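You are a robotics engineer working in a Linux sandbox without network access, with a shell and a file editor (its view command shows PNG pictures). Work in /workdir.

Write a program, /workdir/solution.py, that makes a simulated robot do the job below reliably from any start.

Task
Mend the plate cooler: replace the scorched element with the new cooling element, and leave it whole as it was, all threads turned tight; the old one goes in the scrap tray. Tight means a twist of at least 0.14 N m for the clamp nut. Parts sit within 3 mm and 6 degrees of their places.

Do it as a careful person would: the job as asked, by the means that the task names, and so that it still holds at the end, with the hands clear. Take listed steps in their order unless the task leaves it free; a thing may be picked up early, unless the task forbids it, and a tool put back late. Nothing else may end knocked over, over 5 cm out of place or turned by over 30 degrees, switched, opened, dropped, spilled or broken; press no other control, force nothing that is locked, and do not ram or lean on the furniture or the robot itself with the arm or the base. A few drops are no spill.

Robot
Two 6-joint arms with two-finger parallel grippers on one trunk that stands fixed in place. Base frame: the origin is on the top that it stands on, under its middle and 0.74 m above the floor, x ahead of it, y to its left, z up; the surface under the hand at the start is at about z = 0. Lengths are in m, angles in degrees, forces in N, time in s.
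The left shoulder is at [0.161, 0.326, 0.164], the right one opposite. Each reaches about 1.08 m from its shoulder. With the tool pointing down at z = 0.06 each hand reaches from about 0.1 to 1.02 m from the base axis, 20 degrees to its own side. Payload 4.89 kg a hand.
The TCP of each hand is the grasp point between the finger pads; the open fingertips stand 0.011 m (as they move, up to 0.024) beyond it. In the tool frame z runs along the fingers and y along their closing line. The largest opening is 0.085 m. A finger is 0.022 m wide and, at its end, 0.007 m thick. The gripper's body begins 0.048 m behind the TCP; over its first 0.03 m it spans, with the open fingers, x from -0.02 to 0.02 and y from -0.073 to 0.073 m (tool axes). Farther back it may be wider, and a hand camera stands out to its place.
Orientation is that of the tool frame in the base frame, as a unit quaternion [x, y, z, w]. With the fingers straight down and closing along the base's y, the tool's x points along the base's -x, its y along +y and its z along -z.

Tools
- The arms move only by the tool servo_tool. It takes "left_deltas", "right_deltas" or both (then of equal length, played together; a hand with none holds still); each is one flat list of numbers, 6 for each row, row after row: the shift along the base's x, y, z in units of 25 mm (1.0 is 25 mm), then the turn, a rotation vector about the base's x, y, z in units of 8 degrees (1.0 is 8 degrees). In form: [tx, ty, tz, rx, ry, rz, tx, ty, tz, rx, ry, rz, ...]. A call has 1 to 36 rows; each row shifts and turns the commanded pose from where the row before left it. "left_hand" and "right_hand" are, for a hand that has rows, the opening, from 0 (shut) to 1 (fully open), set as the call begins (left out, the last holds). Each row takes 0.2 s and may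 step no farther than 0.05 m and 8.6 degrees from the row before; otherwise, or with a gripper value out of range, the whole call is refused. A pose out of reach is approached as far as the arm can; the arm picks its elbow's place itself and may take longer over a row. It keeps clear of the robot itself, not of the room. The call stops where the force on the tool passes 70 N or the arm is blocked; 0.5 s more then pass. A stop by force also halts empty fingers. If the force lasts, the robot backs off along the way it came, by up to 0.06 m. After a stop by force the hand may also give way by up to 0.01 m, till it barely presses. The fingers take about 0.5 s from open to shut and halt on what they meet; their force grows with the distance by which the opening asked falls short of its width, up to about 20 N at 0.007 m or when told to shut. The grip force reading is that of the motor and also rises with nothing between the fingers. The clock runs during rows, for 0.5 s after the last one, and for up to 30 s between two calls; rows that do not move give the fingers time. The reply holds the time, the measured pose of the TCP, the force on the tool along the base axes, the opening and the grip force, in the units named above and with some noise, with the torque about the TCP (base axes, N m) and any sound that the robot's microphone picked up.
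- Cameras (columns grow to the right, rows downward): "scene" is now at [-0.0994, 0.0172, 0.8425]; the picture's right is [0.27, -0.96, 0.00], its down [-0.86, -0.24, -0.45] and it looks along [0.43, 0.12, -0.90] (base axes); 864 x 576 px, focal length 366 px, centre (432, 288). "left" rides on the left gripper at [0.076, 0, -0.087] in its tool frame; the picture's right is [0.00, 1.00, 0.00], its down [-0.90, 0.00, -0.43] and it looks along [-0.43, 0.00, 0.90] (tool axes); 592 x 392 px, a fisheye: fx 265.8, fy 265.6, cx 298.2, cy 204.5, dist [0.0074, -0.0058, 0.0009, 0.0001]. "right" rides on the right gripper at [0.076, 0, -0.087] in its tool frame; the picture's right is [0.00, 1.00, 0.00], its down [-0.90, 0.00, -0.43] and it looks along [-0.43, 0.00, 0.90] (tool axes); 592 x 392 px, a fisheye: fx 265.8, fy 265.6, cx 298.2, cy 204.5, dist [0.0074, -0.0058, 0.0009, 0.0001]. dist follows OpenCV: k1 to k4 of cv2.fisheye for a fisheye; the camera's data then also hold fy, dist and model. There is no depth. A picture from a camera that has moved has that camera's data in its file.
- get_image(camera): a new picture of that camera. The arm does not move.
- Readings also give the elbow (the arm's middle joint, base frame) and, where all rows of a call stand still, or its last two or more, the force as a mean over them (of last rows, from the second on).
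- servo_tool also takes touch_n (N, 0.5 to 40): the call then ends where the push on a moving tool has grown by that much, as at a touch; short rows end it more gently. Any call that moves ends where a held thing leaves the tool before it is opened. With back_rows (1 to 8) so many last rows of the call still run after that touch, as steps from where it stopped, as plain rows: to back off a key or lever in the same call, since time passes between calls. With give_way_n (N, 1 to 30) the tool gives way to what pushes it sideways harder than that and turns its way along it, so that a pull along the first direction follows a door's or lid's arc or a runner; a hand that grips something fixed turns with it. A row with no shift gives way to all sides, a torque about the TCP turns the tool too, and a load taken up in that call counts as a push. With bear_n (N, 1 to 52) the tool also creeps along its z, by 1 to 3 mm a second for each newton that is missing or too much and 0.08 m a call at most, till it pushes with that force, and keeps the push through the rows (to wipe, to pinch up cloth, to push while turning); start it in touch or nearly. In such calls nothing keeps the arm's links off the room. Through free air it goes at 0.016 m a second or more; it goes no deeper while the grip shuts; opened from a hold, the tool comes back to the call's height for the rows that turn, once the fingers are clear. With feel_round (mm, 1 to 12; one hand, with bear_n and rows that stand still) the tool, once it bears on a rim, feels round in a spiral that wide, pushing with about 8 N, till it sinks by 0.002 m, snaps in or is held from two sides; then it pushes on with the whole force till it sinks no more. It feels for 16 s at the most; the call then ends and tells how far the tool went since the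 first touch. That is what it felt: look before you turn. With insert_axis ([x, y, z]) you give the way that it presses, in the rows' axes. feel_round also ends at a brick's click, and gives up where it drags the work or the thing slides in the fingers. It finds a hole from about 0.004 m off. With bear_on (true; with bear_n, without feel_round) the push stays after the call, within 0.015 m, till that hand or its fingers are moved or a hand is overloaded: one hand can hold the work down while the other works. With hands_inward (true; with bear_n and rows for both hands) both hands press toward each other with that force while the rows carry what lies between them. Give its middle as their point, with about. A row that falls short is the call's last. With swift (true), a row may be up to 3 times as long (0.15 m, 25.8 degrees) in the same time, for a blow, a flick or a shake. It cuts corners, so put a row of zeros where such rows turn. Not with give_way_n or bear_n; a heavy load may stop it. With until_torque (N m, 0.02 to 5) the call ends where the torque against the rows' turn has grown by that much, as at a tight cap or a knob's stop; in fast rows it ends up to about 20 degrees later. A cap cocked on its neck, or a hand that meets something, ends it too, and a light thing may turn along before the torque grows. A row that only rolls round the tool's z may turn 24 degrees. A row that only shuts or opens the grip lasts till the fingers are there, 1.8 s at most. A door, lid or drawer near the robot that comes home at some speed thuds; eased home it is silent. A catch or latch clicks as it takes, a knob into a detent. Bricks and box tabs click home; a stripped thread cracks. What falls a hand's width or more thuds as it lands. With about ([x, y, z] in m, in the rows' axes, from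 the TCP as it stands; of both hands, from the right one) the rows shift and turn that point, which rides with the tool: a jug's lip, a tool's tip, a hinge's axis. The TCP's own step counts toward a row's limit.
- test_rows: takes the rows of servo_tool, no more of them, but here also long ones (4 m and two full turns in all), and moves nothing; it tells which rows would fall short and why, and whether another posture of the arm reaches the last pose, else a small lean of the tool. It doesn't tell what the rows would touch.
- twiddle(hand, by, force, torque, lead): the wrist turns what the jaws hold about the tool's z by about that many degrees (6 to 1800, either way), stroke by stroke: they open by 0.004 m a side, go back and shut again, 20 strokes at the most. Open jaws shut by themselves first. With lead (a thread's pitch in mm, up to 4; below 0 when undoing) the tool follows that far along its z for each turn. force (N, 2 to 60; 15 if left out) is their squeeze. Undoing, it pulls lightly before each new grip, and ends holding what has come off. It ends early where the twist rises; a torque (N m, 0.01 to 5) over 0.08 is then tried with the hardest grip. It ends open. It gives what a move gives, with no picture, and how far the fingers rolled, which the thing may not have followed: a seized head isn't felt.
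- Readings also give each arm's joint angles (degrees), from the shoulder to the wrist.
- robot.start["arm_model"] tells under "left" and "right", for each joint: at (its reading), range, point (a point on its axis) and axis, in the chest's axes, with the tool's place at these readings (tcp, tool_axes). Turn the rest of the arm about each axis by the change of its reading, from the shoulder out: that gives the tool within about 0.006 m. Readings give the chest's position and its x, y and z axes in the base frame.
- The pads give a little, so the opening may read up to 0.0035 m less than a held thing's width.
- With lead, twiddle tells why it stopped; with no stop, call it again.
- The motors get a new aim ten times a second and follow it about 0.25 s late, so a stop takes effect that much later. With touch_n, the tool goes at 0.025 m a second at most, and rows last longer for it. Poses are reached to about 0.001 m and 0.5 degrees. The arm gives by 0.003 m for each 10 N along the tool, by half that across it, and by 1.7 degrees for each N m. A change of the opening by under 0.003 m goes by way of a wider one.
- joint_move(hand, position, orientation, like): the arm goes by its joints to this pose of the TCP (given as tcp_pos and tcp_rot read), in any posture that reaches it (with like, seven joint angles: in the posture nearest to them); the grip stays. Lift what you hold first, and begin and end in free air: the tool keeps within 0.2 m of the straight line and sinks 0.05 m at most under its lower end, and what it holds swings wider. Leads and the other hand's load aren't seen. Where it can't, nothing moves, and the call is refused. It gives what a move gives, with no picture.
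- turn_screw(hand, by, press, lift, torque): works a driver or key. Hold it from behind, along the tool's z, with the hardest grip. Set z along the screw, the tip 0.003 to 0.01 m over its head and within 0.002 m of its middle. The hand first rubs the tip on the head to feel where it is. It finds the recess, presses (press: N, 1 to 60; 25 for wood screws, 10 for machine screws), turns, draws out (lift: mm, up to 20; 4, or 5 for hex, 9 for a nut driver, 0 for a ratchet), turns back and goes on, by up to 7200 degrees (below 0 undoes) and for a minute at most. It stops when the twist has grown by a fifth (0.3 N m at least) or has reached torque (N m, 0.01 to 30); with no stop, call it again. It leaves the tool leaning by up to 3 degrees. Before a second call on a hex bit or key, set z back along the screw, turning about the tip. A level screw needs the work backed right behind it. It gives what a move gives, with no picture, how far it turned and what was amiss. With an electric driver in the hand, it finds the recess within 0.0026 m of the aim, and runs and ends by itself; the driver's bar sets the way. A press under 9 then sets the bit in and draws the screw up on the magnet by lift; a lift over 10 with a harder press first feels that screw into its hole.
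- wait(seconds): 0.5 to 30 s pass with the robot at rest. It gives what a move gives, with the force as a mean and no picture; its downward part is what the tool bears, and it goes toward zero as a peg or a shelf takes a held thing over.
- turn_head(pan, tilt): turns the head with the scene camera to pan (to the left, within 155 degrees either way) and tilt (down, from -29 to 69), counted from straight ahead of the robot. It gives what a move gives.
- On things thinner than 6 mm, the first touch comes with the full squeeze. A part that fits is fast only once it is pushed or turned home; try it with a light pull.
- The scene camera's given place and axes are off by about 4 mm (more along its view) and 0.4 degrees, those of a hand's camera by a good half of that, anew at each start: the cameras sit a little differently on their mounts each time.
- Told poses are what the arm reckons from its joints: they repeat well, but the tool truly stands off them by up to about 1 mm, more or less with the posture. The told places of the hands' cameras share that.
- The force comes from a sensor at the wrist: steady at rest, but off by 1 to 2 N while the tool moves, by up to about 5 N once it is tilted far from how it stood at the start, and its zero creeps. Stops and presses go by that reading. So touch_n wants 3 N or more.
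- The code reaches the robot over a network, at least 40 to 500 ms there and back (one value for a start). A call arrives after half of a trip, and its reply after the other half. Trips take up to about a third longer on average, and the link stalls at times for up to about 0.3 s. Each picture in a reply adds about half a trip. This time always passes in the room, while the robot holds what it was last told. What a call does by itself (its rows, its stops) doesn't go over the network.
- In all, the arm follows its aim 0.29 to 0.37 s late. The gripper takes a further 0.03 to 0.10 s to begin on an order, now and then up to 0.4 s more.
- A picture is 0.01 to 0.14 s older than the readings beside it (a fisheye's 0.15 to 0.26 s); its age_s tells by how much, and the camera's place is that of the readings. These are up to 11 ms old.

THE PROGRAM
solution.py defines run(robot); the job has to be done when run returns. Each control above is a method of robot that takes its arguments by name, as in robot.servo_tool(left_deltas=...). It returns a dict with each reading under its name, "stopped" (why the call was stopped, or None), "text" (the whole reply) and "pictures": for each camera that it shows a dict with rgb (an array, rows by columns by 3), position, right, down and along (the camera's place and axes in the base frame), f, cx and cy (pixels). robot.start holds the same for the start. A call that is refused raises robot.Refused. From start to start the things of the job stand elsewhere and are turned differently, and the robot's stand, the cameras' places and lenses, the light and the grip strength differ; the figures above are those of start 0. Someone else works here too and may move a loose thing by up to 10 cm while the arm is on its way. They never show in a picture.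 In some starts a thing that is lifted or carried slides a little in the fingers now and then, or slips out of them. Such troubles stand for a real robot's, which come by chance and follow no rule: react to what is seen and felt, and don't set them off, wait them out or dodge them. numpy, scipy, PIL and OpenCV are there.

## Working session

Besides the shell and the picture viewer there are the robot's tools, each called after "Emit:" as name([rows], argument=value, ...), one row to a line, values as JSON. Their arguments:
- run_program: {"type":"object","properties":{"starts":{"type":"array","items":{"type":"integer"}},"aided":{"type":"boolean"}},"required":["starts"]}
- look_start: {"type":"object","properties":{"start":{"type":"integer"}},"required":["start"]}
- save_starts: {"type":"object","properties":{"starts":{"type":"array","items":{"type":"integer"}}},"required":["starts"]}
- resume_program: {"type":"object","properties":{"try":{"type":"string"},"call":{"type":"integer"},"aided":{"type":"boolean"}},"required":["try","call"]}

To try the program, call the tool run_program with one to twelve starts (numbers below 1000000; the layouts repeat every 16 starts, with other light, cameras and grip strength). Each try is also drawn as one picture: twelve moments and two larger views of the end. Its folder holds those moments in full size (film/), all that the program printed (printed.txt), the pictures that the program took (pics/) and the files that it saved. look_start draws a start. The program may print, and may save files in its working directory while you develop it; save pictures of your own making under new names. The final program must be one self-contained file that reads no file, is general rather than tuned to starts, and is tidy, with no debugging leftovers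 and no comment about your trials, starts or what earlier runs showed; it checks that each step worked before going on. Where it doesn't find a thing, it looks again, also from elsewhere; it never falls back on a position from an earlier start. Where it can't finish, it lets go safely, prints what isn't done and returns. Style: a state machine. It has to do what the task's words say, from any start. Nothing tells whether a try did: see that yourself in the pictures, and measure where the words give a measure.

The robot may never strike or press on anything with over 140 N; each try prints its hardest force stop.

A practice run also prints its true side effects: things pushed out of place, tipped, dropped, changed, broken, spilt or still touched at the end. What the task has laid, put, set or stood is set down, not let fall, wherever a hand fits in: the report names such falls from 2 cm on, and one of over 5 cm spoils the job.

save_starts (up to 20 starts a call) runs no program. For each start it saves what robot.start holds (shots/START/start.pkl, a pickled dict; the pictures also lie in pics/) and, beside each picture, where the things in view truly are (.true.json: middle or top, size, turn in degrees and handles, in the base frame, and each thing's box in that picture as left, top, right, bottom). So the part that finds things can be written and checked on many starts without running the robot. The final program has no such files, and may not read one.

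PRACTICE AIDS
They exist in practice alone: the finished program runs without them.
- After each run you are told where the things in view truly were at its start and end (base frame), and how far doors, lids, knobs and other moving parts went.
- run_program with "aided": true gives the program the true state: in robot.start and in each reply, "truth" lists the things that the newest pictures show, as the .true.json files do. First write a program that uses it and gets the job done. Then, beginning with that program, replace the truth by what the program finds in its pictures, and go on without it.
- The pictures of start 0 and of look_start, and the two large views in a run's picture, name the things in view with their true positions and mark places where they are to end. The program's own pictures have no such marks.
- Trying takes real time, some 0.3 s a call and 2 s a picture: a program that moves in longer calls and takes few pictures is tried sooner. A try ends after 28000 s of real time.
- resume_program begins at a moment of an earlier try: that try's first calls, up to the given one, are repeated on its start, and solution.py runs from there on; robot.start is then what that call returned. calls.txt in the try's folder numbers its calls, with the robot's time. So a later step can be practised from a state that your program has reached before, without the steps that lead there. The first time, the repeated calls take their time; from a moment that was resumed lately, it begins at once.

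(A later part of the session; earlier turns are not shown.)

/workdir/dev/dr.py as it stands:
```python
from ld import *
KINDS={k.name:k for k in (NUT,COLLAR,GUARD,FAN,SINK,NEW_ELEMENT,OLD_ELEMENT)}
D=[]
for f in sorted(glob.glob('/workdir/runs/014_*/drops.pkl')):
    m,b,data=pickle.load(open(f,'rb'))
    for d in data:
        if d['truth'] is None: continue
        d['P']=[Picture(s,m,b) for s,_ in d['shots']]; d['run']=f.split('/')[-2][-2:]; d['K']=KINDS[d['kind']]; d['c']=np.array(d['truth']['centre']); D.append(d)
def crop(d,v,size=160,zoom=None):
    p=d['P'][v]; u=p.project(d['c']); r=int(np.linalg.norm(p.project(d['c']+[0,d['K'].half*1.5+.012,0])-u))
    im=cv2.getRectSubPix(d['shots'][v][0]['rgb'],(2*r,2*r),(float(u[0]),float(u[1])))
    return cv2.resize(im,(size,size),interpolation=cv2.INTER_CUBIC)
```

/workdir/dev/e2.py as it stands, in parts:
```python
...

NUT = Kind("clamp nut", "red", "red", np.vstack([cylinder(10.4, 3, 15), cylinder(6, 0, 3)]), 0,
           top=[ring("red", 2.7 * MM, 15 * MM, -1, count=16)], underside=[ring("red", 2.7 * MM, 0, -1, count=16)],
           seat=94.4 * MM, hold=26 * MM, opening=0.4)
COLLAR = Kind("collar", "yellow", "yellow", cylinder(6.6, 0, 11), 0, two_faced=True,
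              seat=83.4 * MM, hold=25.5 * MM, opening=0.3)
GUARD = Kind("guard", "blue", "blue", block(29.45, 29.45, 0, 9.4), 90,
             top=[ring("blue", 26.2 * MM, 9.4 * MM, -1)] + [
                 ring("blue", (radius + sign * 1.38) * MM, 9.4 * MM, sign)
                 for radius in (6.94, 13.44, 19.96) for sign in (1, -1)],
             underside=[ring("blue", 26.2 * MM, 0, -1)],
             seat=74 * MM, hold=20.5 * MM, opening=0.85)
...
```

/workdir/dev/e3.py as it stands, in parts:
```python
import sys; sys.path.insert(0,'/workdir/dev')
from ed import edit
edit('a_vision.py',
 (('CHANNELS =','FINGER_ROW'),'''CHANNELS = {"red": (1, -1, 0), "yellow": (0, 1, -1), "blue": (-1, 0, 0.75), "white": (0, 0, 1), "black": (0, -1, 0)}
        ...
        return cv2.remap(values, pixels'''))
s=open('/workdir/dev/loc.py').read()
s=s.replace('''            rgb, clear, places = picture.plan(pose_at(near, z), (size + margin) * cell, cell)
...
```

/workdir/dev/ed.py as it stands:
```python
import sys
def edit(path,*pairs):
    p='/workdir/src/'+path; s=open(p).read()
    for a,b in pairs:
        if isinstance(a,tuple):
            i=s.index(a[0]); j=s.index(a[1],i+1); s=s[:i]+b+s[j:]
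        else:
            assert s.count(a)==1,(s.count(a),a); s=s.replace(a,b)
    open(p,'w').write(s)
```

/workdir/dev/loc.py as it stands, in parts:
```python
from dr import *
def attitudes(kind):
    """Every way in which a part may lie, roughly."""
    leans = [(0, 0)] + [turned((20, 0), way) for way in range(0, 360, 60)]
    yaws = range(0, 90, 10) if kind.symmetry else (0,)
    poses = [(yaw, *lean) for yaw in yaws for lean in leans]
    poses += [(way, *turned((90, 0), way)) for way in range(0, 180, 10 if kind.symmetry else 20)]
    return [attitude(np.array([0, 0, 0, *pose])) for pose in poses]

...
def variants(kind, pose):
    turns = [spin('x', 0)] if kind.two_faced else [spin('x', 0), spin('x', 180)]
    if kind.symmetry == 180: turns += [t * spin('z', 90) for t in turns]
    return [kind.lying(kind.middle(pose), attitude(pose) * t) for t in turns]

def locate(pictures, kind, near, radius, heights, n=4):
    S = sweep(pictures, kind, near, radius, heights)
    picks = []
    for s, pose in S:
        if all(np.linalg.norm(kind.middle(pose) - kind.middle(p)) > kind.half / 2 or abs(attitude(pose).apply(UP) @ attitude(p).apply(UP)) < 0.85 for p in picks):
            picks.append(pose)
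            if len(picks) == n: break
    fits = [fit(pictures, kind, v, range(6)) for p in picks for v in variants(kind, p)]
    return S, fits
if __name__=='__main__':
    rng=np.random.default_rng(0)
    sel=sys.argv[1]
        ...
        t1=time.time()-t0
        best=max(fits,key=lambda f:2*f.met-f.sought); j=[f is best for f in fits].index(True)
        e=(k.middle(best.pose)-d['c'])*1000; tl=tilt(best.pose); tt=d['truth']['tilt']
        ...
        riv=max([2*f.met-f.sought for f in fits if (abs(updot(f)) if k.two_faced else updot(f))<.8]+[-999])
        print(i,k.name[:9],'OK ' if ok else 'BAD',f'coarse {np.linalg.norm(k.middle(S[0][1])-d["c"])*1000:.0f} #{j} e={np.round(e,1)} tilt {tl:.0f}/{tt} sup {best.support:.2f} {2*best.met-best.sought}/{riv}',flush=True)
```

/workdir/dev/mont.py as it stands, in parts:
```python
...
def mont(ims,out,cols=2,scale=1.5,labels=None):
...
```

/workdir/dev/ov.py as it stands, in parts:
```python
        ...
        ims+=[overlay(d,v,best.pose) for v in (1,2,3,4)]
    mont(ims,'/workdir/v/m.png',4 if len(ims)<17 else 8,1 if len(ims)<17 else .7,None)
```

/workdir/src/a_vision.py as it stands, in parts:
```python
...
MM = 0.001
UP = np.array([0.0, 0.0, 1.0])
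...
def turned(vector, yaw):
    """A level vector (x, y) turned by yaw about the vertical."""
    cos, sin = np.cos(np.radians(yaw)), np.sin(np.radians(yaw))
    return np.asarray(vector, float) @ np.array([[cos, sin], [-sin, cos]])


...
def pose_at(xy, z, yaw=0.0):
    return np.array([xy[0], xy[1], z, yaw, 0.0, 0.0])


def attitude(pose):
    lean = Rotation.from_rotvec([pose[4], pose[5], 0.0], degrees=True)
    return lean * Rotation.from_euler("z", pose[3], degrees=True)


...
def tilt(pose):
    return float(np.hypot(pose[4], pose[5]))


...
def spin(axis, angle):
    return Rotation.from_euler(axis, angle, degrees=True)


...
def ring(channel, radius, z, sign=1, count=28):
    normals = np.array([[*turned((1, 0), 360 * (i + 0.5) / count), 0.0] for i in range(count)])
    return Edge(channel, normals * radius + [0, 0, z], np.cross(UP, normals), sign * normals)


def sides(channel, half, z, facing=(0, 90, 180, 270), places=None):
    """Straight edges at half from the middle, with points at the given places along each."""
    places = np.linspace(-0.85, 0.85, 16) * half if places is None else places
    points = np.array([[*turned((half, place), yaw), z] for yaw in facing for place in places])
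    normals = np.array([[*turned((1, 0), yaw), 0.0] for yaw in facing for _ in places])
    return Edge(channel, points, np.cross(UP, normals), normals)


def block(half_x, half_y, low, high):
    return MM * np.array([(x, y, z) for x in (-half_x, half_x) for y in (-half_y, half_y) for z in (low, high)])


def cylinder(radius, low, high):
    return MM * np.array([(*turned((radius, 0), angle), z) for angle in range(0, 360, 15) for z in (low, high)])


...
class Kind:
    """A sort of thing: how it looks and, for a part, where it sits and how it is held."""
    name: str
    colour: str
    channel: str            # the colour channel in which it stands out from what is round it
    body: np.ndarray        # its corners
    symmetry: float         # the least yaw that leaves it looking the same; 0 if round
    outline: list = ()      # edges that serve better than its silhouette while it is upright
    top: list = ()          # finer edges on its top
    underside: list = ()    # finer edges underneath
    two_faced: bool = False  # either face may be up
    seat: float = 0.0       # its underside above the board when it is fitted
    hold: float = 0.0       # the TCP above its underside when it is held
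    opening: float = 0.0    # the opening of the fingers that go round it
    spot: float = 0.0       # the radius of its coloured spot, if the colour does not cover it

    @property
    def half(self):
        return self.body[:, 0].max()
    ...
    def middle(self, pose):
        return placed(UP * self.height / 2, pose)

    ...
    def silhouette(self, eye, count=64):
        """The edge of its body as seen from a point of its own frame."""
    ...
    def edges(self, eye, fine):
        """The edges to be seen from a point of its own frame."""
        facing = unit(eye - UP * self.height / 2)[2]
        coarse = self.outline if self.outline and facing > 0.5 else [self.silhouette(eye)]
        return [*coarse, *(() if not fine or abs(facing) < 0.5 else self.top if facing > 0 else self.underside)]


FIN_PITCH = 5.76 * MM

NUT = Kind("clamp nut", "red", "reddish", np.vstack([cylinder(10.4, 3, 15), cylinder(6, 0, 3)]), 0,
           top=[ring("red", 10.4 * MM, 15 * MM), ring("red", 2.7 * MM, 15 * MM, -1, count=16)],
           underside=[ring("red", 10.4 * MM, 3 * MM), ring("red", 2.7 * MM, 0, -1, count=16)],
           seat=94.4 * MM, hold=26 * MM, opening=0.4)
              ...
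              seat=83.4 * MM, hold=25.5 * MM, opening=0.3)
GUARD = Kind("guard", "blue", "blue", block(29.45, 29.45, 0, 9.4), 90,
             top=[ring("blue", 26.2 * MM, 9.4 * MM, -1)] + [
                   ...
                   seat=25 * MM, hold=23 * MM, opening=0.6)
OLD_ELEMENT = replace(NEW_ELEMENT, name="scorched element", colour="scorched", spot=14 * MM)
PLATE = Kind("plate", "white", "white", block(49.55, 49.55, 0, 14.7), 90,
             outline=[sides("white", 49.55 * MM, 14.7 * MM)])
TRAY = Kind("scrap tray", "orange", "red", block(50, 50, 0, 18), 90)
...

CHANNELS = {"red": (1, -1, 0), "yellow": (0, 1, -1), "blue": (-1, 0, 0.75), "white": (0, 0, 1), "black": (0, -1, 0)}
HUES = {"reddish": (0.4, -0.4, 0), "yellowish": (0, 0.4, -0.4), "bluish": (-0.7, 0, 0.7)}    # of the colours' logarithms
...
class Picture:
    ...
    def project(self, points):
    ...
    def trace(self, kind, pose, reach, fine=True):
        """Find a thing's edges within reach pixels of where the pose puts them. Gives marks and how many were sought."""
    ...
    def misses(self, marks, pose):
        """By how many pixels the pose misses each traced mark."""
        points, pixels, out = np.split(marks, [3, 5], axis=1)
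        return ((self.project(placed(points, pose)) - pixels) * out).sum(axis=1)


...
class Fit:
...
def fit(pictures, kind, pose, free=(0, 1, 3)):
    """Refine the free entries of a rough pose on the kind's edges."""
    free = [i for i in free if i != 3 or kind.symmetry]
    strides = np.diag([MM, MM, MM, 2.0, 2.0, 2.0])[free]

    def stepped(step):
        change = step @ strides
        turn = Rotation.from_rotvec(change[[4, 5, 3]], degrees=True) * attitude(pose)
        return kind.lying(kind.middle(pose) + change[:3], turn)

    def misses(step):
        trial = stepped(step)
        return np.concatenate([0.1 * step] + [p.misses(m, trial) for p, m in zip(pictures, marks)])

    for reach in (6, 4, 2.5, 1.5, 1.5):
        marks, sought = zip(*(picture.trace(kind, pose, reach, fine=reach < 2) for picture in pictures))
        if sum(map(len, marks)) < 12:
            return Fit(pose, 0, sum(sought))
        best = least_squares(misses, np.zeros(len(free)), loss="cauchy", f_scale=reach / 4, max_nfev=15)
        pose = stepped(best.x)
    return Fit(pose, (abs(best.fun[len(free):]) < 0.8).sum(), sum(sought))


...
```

```bash
cd /workdir; cat > dev/e4.py <<'E'
import sys; sys.path.insert(0,'/workdir/dev')
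from ed import edit
edit('a_vision.py',
 (('NUT = Kind','GUARD = Kind'),'''NUT = Kind("clamp nut", "red", "red", np.vstack([cylinder(10.4, 3, 15), cylinder(6, 0, 3)]), 0,
           outline=[ring("red", 10.4 * MM, 15 * MM, count=48)],
           top=[ring("red", 2.7 * MM, 15 * MM, -1, count=16)],
           underside=[ring("red", 2.7 * MM, 0, -1, count=16)],
           seat=94.4 * MM, hold=26 * MM, opening=0.4)
COLLAR = Kind("collar", "yellow", "yellow", cylinder(6.6, 0, 11), 0, two_faced=True,
              outline=[ring("yellow", 6.6 * MM, 11 * MM, count=48)],
              top=[ring("yellow", 2.9 * MM, 11 * MM, -1, count=16)],
              seat=83.4 * MM, hold=25.5 * MM, opening=0.3)
'''),
 ('''    return Fit(pose, (abs(best.fun[len(free):]) < 0.8).sum(), sum(sought))''','''    f = Fit(pose, (abs(best.fun[len(free):]) < 0.8).sum(), sum(sought)); f.miss = best.fun[len(free):]; return f'''),
 ('''            return Fit(pose, 0, sum(sought))''','''            f = Fit(pose, 0, sum(sought)); f.miss = np.zeros(0); return f'''),
 )
s=open('/workdir/dev/loc.py').read()
a=s.index("    picks = []"); b=s.index("    fits = [fit(")
s=s[:a]+'''    picks = []
    for side in (False, True):
        group = []
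        for s, pose in S:
            if (tilt(pose) > 45) == side and all(np.linalg.norm(kind.middle(pose) - kind.middle(p)) > kind.half / 2 or abs(attitude(pose).apply(UP) @ attitude(p).apply(UP)) < 0.85 for p in group):
                group.append(pose)
                if len(group) == 2: break
        picks += group
'''+s[b:]
s=s.replace("2*f.met-f.sought","score(f)").replace("2*best.met-best.sought","score(best)").replace("def attitudes","def score(f): return round(np.exp(-(f.miss/.5)**2).sum()-.35*f.sought)\ndef attitudes")
s=s.replace("turns = [spin('x', 0)] if kind.two_faced else","turns = [spin('x', 0)] if kind.two_faced else")
open('/workdir/dev/loc.py','w').write(s)
E
python dev/e4.py
(python dev/loc.py nut > v/a.txt) & (python dev/loc.py collar > v/b.txt); wait; cat v/a.txt v/b.txt
```

```text
0 clamp nut BAD coarse 1 #1 e=[-0.   0.5  3.8] tilt 179/0 sup 0.79 72/64
1 clamp nut OK  coarse 1 #4 e=[-0.4  0.4  1.4] tilt 92/90 sup 0.86 62/24
2 clamp nut OK  coarse 3 #0 e=[ 0.2  0.5 -0.2] tilt 2/0 sup 0.88 88/67
3 clamp nut OK  coarse 2 #4 e=[-0.1  0.6  2.1] tilt 88/90 sup 0.81 37/-7
11 clamp nut BAD coarse 1 #1 e=[ 0.1 -1.   3.5] tilt 180/0 sup 0.76 70/58
12 clamp nut BAD coarse 4 #1 e=[ 0.2 -1.1  3. ] tilt 179/0 sup 0.78 56/47
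13 clamp nut BAD coarse 4 #1 e=[-0.1 -1.1  3. ] tilt 180/0 sup 0.82 68/48
14 clamp nut OK  coarse 1 #5 e=[-0.1  0.   1. ] tilt 88/90 sup 0.82 63/11
25 clamp nut BAD coarse 1 #1 e=[-0.7 -0.2  3.5] tilt 179/0 sup 0.79 82/63
26 clamp nut BAD coarse 2 #1 e=[-1.3  0.   3.5] tilt 179/0 sup 0.80 68/64
27 clamp nut OK  coarse 1 #6 e=[-1.   0.3 -0.5] tilt 88/90 sup 0.95 89/62
38 clamp nut OK  coarse 3 #0 e=[-0.7 -0.6 -0.9] tilt 1/0 sup 0.88 83/70
39 clamp nut BAD coarse 5 #0 e=[ 25.2  24.7 -22.1] tilt 41/0 sup 0.39 -14/-14
40 clamp nut BAD coarse 4 #3 e=[-1.  -0.6  3.1] tilt 179/0 sup 0.80 73/57
41 clamp nut OK  coarse 3 #0 e=[-0.8 -0.2 -0.8] tilt 1/0 sup 0.89 89/69
42 clamp nut OK  coarse 3 #5 e=[-0.5 -0.5  1.2] tilt 90/90 sup 0.91 73/5
50 clamp nut OK  coarse 1 #4 e=[-0.8 -0.1 -0. ] tilt 90/90 sup 0.84 41/29
51 clamp nut OK  coarse 3 #0 e=[-0.8  0.7 -2.2] tilt 1/0 sup 0.77 70/57
65 clamp nut OK  coarse 2 #5 e=[ 1.9 -0.5  0.6] tilt 92/90 sup 0.86 47/23
66 clamp nut BAD coarse 3 #0 e=[ 2.1  0.2 -5. ] tilt 2/180 sup 0.82 72/63
4 collar BAD coarse 5 #2 e=[0.1 0.6 2.4] tilt 83/0 sup 0.68 18/10
15 collar OK  coarse 5 #0 e=[ 0.4 -0.5 -1.6] tilt 7/0 sup 0.72 45/18
16 collar OK  coarse 2 #0 e=[ 0.8 -0.5  0.1] tilt 6/0 sup 0.71 33/-8
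17 collar BAD coarse 3 #3 e=[ 1.4 -0.5  1.8] tilt 73/0 sup 0.77 39/37
18 collar OK  coarse 5 #0 e=[ 0.3 -0.7 -1.8] tilt 6/0 sup 0.75 41/18
28 collar BAD coarse 5 #2 e=[-0.7  0.4  1.7] tilt 89/0 sup 0.71 23/22
29 collar OK  coarse 5 #2 e=[-0.7  0.3  0.5] tilt 88/90 sup 0.92 104/9
43 collar BAD coarse 5 #0 e=[ 0.3 -0.4 -1.7] tilt 10/0 sup 0.64 16/7
44 collar OK  coarse 5 #2 e=[-0.8 -0.4  1.8] tilt 88/90 sup 0.82 55/52
52 collar BAD coarse 5 #0 e=[-0.3 -0.7 -2. ] tilt 8/0 sup 0.57 27/19
53 collar BAD coarse 2 #0 e=[-0.6 -0.4 -1. ] tilt 10/0 sup 0.52 0/-10
54 collar OK  coarse 4 #3 e=[-1.1  0.4  0.7] tilt 90/90 sup 0.95 94/13
55 collar OK  coarse 5 #2 e=[-0.6  0.1  0.5] tilt 90/90 sup 0.96 87/11
67 collar OK  coarse 5 #0 e=[ 1.5 -0.  -0.8] tilt 5/0 sup 0.60 28/12
68 collar BAD coarse 2 #0 e=[ 1.8  0.  -2.6] tilt 12/0 sup 0.59 17/-7
69 collar OK  coarse 5 #0 e=[ 2.3 -0.3 -1.2] tilt 5/0 sup 0.62 25/19
70 collar OK  coarse 5 #2 e=[2.  0.2 1.5] tilt 89/90 sup 0.84 62/38
```

```bash
cd /workdir; cat > dev/e5.py <<'E'
import sys; sys.path.insert(0,'/workdir/dev')
from ed import edit
edit('a_vision.py',
 ('''    outline: list = ()      # edges that serve better than its silhouette while it is upright
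    top: list = ()          # finer edges on its top
    underside: list = ()    # finer edges underneath
''','''    top: Face = Face()
    underside: Face = Face()
'''),
 ('''def block(half_x''','''@dataclass(frozen=True)
class Face:
    outline: list = ()      # edges that serve better than the silhouette
    details: list = ()      # edges that lie too close together to be told apart from a rough pose


def block(half_x'''),
 ('''        coarse = self.outline if self.outline and facing > 0.5 else [self.silhouette(eye)]
        return [*coarse, *(() if not fine or abs(facing) < 0.5 else self.top if facing > 0 else self.underside)]
''','''        face = self.top if facing > 0.6 else self.underside if facing < -0.6 else Face()
        return [*(face.outline or [self.silhouette(eye)]), *(face.details if fine else ())]
'''),
 (('NUT = Kind','OLD_ELEMENT ='),'''NUT = Kind("clamp nut", "red", "red", np.vstack([cylinder(10.4, 3, 15), cylinder(6, 0, 3)]), 0,
           top=Face([ring("red", 10.4 * MM, 15 * MM, count=48)], [ring("red", 2.7 * MM, 15 * MM, -1)]),
           underside=Face([ring("red", 10.4 * MM, 3 * MM, count=48)], [ring("red", 2.7 * MM, 0, -1)]),
           seat=94.4 * MM, hold=26 * MM, opening=0.4)
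COLLAR = Kind("collar", "yellow", "yellow", cylinder(6.6, 0, 11), 0, two_faced=True,
              top=Face([ring("yellow", 6.6 * MM, 11 * MM, count=48)], [ring("yellow", 2.9 * MM, 11 * MM, -1)]),
              seat=83.4 * MM, hold=25.5 * MM, opening=0.3)
GUARD = Kind("guard", "blue", "blue", block(29.45, 29.45, 0, 9.4), 90,
             top=Face(details=[ring("blue", 26.2 * MM, 9.4 * MM, -1)] + [
                 ring("blue", (radius + sign * 1.38) * MM, 9.4 * MM, sign)
                 for radius in (6.94, 13.44, 19.96) for sign in (1, -1)]),
             underside=Face(details=[ring("blue", 26.2 * MM, 0, -1)]),
             seat=74 * MM, hold=20.5 * MM, opening=0.85)
FAN = Kind("fan", "black", "black", block(29.5, 29.5, 0, 20), 90,
           top=Face(details=[ring("white", 9.9 * MM, 20 * MM)]),
           seat=54 * MM, hold=21 * MM, opening=0.85)
SINK = Kind("heat sink", "grey", "bluish",
            np.vstack([block(29.5, 29.5, 0, 4), block(29.5, 18, 4, 24), block(19, 29.5, 4, 24)]), 180,
            top=Face([sides("white", 29.5 * MM, 24 * MM, (90, 270), np.linspace(-16, 16, 12) * MM),
                      sides("white", 29.5 * MM, 4 * MM, (0, 180), FIN_PITCH * np.array([-4.7, -4.2, -3.7, 3.7, 4.2, 4.7])),
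                      sides("white", 29.5 * MM, 4 * MM, (0, 180), FIN_PITCH * np.arange(-2.5, 3)),
                      sides("white", 29.5 * MM, 24 * MM, (0, 180), FIN_PITCH * np.arange(-3, 4))],
                     [sides("white", FIN_PITCH * fin + 0.75 * MM, 24 * MM, (90, 270), np.linspace(-16, 16, 3) * MM)
                      for fin in range(-4, 5)]),
            seat=30 * MM, hold=20.5 * MM, opening=0.85)
NEW_ELEMENT = Kind("new element", "white", "white", block(20, 20, 0, 5), 90,
                   top=Face([sides("white", 20 * MM, 5 * MM)]), two_faced=True,
                   seat=25 * MM, hold=23 * MM, opening=0.6)
'''),
 ('''outline=[sides("white", 49.55 * MM, 14.7 * MM)])''','''top=Face([sides("white", 49.55 * MM, 14.7 * MM)]))'''),
 ('''    free = [i for i in free if i != 3 or kind.symmetry]''','''    free = [i for i in free if i != 3 or kind.symmetry or tilt(pose) > 45]'''),
 )
s=open('/workdir/dev/loc.py').read()
s=s.replace("leans = [(0, 0)] + [turned((20, 0), way) for way in range(0, 360, 60)]","leans = [(0, 0)] + [turned((20, 0), way) for way in range(0, 360, 60) if kind.symmetry]")
s=s.replace("    fits = [fit(pictures, kind, v, range(6)) for p in picks for v in variants(kind, p)]\n","""    fits = [fit(pictures, kind, v, range(6 if kind.symmetry else 4)) for p in picks for v in variants(kind, p)]
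    for f in fits:
        f.miss = np.concatenate([fit([p], kind, f.pose, (0, 1)).miss for p in pictures])
""")
open('/workdir/dev/loc.py','w').write(s)
E
python dev/e5.py
(python dev/loc.py nut > v/a.txt) & (python dev/loc.py collar > v/b.txt); wait; cat v/a.txt v/b.txt
```

```text
0 clamp nut BAD coarse 1 #1 e=[0.1 0.6 3.4] tilt 180/0 sup 0.72 66/65
1 clamp nut OK  coarse 1 #4 e=[-0.3  0.4  1. ] tilt 90/90 sup 0.79 53/25
2 clamp nut OK  coarse 3 #0 e=[ 0.3  0.7 -0.2] tilt 0/0 sup 0.83 86/80
3 clamp nut OK  coarse 2 #4 e=[-0.   0.5  1.6] tilt 90/90 sup 0.89 87/46
11 clamp nut OK  coarse 1 #0 e=[ 0.1 -1.   0.2] tilt 0/0 sup 0.79 71/60
12 clamp nut OK  coarse 4 #0 e=[ 0.2 -1.2 -0.3] tilt 0/0 sup 0.78 54/43
13 clamp nut OK  coarse 4 #0 e=[-0.1 -1.1 -0.2] tilt 0/0 sup 0.76 52/41
14 clamp nut OK  coarse 1 #6 e=[-0.  -0.3 -0. ] tilt 90/90 sup 0.78 59/35
25 clamp nut OK  coarse 1 #0 e=[-0.7 -0.2  0.2] tilt 0/0 sup 0.84 62/55
26 clamp nut OK  coarse 2 #0 e=[-1.3  0.   0.1] tilt 0/0 sup 0.75 63/57
27 clamp nut OK  coarse 1 #4 e=[-1.2  0.1 -0.5] tilt 90/90 sup 0.89 95/56
38 clamp nut OK  coarse 3 #0 e=[-0.7 -0.5 -0.9] tilt 0/0 sup 0.84 88/83
39 clamp nut OK  coarse 5 #2 e=[-0.2 -0.7 -0.1] tilt 0/0 sup 0.78 49/34
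40 clamp nut OK  coarse 4 #2 e=[-0.9 -0.6 -0.2] tilt 0/0 sup 0.77 52/39
41 clamp nut BAD coarse 3 #1 e=[-0.7 -0.3  2.1] tilt 180/0 sup 0.80 93/82
42 clamp nut OK  coarse 3 #5 e=[-0.5 -0.6  1.3] tilt 90/90 sup 0.90 96/42
50 clamp nut OK  coarse 1 #4 e=[-0.9  0.  -0.7] tilt 90/90 sup 0.85 78/35
51 clamp nut OK  coarse 3 #0 e=[-0.7  0.6 -2.2] tilt 0/0 sup 0.73 73/68
65 clamp nut OK  coarse 2 #5 e=[ 1.9 -0.3 -0.1] tilt 90/90 sup 0.70 47/37
66 clamp nut OK  coarse 3 #3 e=[ 2.1  0.  -2. ] tilt 180/180 sup 0.80 81/69
4 collar BAD coarse 5 #3 e=[0.1 0.1 3.6] tilt 90/0 sup 0.61 18/16
15 collar OK  coarse 5 #0 e=[-0.3 -0.5 -1.7] tilt 0/0 sup 0.62 28/16
16 collar OK  coarse 2 #0 e=[ 0.4 -0.5  0.3] tilt 0/0 sup 0.63 25/-9
17 collar BAD coarse 3 #2 e=[ 1.3 -0.7  0.8] tilt 90/0 sup 0.70 26/4
18 collar OK  coarse 5 #0 e=[-0.2 -0.8 -1.8] tilt 0/0 sup 0.64 36/12
28 collar OK  coarse 5 #0 e=[-0.8 -0.1 -2.9] tilt 0/0 sup 0.54 23/17
29 collar OK  coarse 5 #2 e=[-0.4  0.1 -0.4] tilt 90/90 sup 0.74 45/-2
43 collar BAD coarse 5 #3 e=[-0.2  0.3  2.2] tilt 90/0 sup 0.57 11/3
44 collar OK  coarse 5 #3 e=[-0.8 -0.2  1. ] tilt 90/90 sup 0.71 39/35
52 collar BAD coarse 5 #3 e=[-0.9 -0.6  0.8] tilt 90/0 sup 0.67 23/18
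53 collar OK  coarse 2 #0 e=[-0.9  0.1 -1.1] tilt 0/0 sup 0.46 7/-6
54 collar OK  coarse 4 #2 e=[-1.1  0.4 -0.7] tilt 90/90 sup 0.80 52/14
55 collar OK  coarse 5 #2 e=[-0.7  0.1 -1. ] tilt 90/90 sup 0.76 48/-3
67 collar OK  coarse 5 #0 e=[ 1.2  0.2 -0.8] tilt 0/0 sup 0.53 18/11
68 collar OK  coarse 2 #0 e=[ 1.5 -0.9 -2.6] tilt 0/0 sup 0.54 13/-2
69 collar BAD coarse 5 #2 e=[ 2.  -0.3  1.9] tilt 90/0 sup 0.66 24/23
70 collar OK  coarse 5 #3 e=[2.5 0.4 1.6] tilt 90/90 sup 0.54 25/23
```

```bash
cd /workdir; cat > dev/x.py <<'E'
from loc import *
for k,I in ((COLLAR,[4,15,18,28,43,52,53,67,69,16]),(NUT,[0,2,11,25,38,41,66])):
  for i in I:
    d=D[i]; out=[]
    for p in d['P'][1:]:
        pose=pose_at(d['c'],d['c'][2]-k.height/2); pose=fit([p],k,pose,(0,1)).pose
        row=[]
        for e in (k.top.outline[0],k.top.details[0]):
            kk=replace(k,top=Face([e])); m,_=p.trace(kk,pose,2.5,False)
            s=np.linalg.norm(p.project(pose[:3]+[0,.001,k.height])-p.project(pose[:3]+[0,0,k.height]))
            mis=-p.misses(m,pose)/s*np.sign(e.normals[0]@e.points[0])
            row.append(f'{np.median(mis):+.2f}±{1.48*np.median(abs(mis-np.median(mis))):.2f}')
        out.append('/'.join(row))
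    print(i,k.name,out)
ims=[]
for i in (4,17,43,69,41,66):
    d=D[i]; ims+=[crop(d,v,150) for v in (1,2,3,4)]
mont(ims,'/workdir/v/m.png',8,1,None)
E
python dev/x.py
```

```text
4 collar ['+0.30±0.65/-1.11±1.16', '-0.04±0.27/-1.04±0.23', '+0.18±0.40/-1.40±0.58', '+0.16±0.38/-1.61±0.59']
15 collar ['+0.16±0.30/-1.00±0.14', '+0.27±0.49/-1.24±1.02', '+0.22±0.34/-0.99±0.24', '+0.06±0.17/-1.22±0.36']
18 collar ['+0.18±0.41/-1.02±0.82', '+0.23±0.25/-0.99±0.40', '+0.19±0.29/-1.03±0.58', '+0.05±0.27/-1.06±0.28']
28 collar ['+0.17±0.30/-1.52±0.78', '+0.19±0.44/-1.13±0.90', '+0.17±0.49/-1.44±0.08', '+0.24±0.20/-1.27±0.85']
43 collar ['+0.41±0.39/-1.12±0.51', '+0.12±0.37/-1.06±0.28', '+0.17±0.44/-1.31±0.60', '+0.38±0.46/-1.39±0.48']
52 collar ['+0.20±0.39/-1.29±0.14', '+0.40±0.52/-1.34±1.08', '+0.21±0.48/-1.12±0.93', '+0.19±0.32/-1.61±0.50']
53 collar ['+0.25±0.24/-0.96±0.46', '+0.05±0.54/-0.62±0.35', '+0.43±0.82/-0.41±0.46', '+0.02±0.41/-0.53±0.54']
67 collar ['+0.09±0.34/-1.31±0.53', '+0.05±0.25/-1.55±0.39', '+0.10±0.27/-0.99±0.15', '+0.35±0.25/-1.24±0.34']
69 collar ['+0.06±0.15/-1.15±1.17', '+0.19±0.33/-1.47±0.54', '+0.20±0.36/-1.00±0.11', '+0.20±0.27/-1.34±0.67']
16 collar ['+0.03±0.31/-0.46±0.77', '-0.06±0.24/-0.24±0.45', '-0.05±0.20/-0.20±0.48', '-0.07±0.15/-0.83±0.30']
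0 clamp nut ['+0.02±0.09/-0.51±0.21', '+0.02±0.10/-0.43±0.12', '+0.09±0.13/-0.40±0.09', '+0.05±0.12/-0.45±0.14']
2 clamp nut ['+0.01±0.18/-0.71±0.42', '-0.04±0.14/-0.43±0.29', '+0.11±0.23/-0.63±0.37', '-0.02±0.14/-0.82±0.11']
11 clamp nut ['+0.01±0.12/-0.50±0.14', '-0.03±0.12/-0.40±0.38', '+0.15±0.13/-0.31±0.06', '+0.00±0.12/-0.56±0.39']
25 clamp nut ['+0.05±0.10/-0.35±0.12', '+0.03±0.12/-0.29±0.07', '+0.05±0.16/-0.39±0.18', '+0.12±0.10/-0.53±0.07']
38 clamp nut ['-0.06±0.21/-0.73±0.47', '-0.08±0.20/-0.73±0.63', '+0.06±0.20/-0.52±0.21', '-0.06±0.11/-0.65±0.43']
41 clamp nut ['+0.10±0.22/-0.58±0.35', '-0.06±0.12/-0.51±0.26', '-0.06±0.20/-0.62±0.20', '-0.01±0.12/-0.78±0.09']
66 clamp nut ['-0.06±0.21/-0.68±1.54', '-0.22±0.21/-0.35±1.49', '-0.14±0.24/-0.80±0.99', '-0.23±0.17/-0.83±0.69']
```

View /workdir/v/m.png

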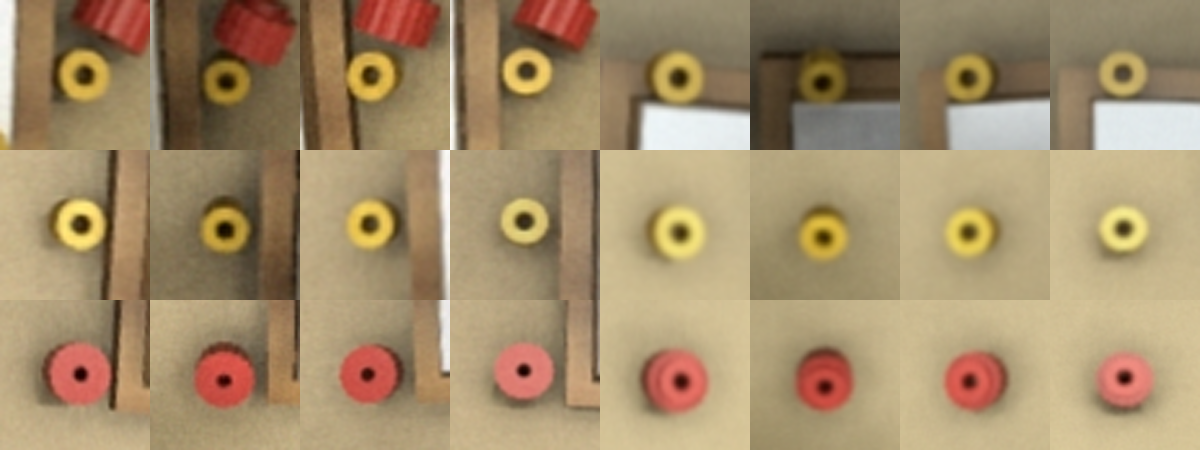

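```bash
cd /workdir; cat > dev/e6.py <<'E'
import sys; sys.path.insert(0,'/workdir/dev')
from ed import edit
edit('a_vision.py',
 ('[ring("red", 2.7 * MM, 15 * MM, -1)]','[ring("light", 2.4 * MM, 15 * MM, -1)]'),
 ('[ring("red", 2.7 * MM, 0, -1)]','[ring("light", 2.4 * MM, 0, -1)]'),
 ('[ring("yellow", 2.9 * MM, 11 * MM, -1)]','[ring("light", 2.5 * MM, 11 * MM, -1)]'),
 ('''"yellow": (0, 1, -1), "blue": (-1, 0, 0.75), "white": (0, 0, 1), "black": (0, -1, 0)}''','''"yellow": (0.6, 0.6, -0.8), "blue": (-1, 0, 0.75),
            "light": (0.5, 0.5, 0), "white": (0, 0, 1), "black": (0, -1, 0)}'''),
 )
E
python dev/e6.py; sed -i '/^ims=/,$d' dev/x.py; python dev/x.py | cut -c1-110
```

```text
4 collar ['-0.08±0.08/+0.02±0.07', '-0.19±0.12/-0.02±0.10', '-0.04±0.10/+0.08±0.07', '-0.02±0.08/+0.12±0.10']
15 collar ['-0.06±0.10/-0.18±0.13', '-0.08±0.12/-0.20±0.10', '-0.08±0.09/-0.15±0.09', '-0.07±0.05/-0.08±0.09']
18 collar ['-0.03±0.10/+0.06±0.11', '+0.01±0.08/+0.17±0.17', '-0.07±0.08/+0.22±0.11', '-0.05±0.07/+0.32±0.14']
28 collar ['+0.11±0.05/-0.05±0.08', '-0.10±0.09/-0.09±0.10', '+0.04±0.08/+0.05±0.13', '-0.02±0.08/+0.03±0.07']
43 collar ['-0.01±0.09/+0.05±0.05', '-0.07±0.12/-0.04±0.09', '-0.12±0.09/+0.02±0.09', '+0.00±0.08/+0.07±0.05']
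52 collar ['-0.11±0.08/-0.15±0.07', '-0.04±0.12/-0.17±0.14', '-0.10±0.09/-0.10±0.12', '-0.08±0.08/-0.14±0.06']
53 collar ['+0.04±0.11/+0.13±0.05', '+0.06±0.12/+0.05±0.02', '+0.07±0.13/+0.12±0.05', '+0.03±0.05/+0.16±0.11']
67 collar ['+0.01±0.10/-0.27±0.16', '-0.03±0.11/-0.34±0.10', '-0.00±0.09/-0.19±0.23', '+0.06±0.07/-0.22±0.13']
69 collar ['+0.04±0.09/-0.23±0.19', '-0.07±0.11/-0.28±0.13', '-0.02±0.10/-0.26±0.14', '+0.01±0.05/-0.19±0.06']
16 collar ['-0.01±0.18/+0.25±0.17', '-0.00±0.23/+0.27±0.24', '+0.01±0.10/+0.23±0.19', '-0.15±0.13/+0.51±0.29']
0 clamp nut ['+0.01±0.11/+0.03±0.10', '+0.02±0.12/+0.08±0.06', '+0.08±0.13/+0.09±0.05', '+0.04±0.15/+0.15±0.14
2 clamp nut ['-0.05±0.14/-0.09±0.18', '-0.05±0.14/-0.19±0.14', '+0.05±0.25/-0.16±0.20', '-0.02±0.16/-0.09±0.18
11 clamp nut ['-0.04±0.14/-0.02±0.07', '+0.03±0.20/-0.07±0.19', '+0.13±0.14/-0.01±0.03', '-0.02±0.14/+0.05±0.1
25 clamp nut ['+0.06±0.11/+0.08±0.06', '+0.02±0.12/+0.04±0.03', '+0.01±0.15/+0.07±0.06', '+0.13±0.11/+0.07±0.0
38 clamp nut ['-0.05±0.16/-0.15±0.17', '-0.16±0.19/-0.17±0.25', '-0.01±0.24/-0.15±0.39', '-0.09±0.09/-0.17±0.1
41 clamp nut ['+0.05±0.25/-0.13±0.19', '-0.11±0.13/-0.14±0.20', '-0.12±0.16/-0.11±0.22', '-0.05±0.14/-0.17±0.1
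66 clamp nut ['-0.07±0.24/-0.13±1.59', '-0.21±0.20/-0.04±1.56', '-0.16±0.29/+0.00±1.56', '-0.34±0.17/+0.02±0.5
```

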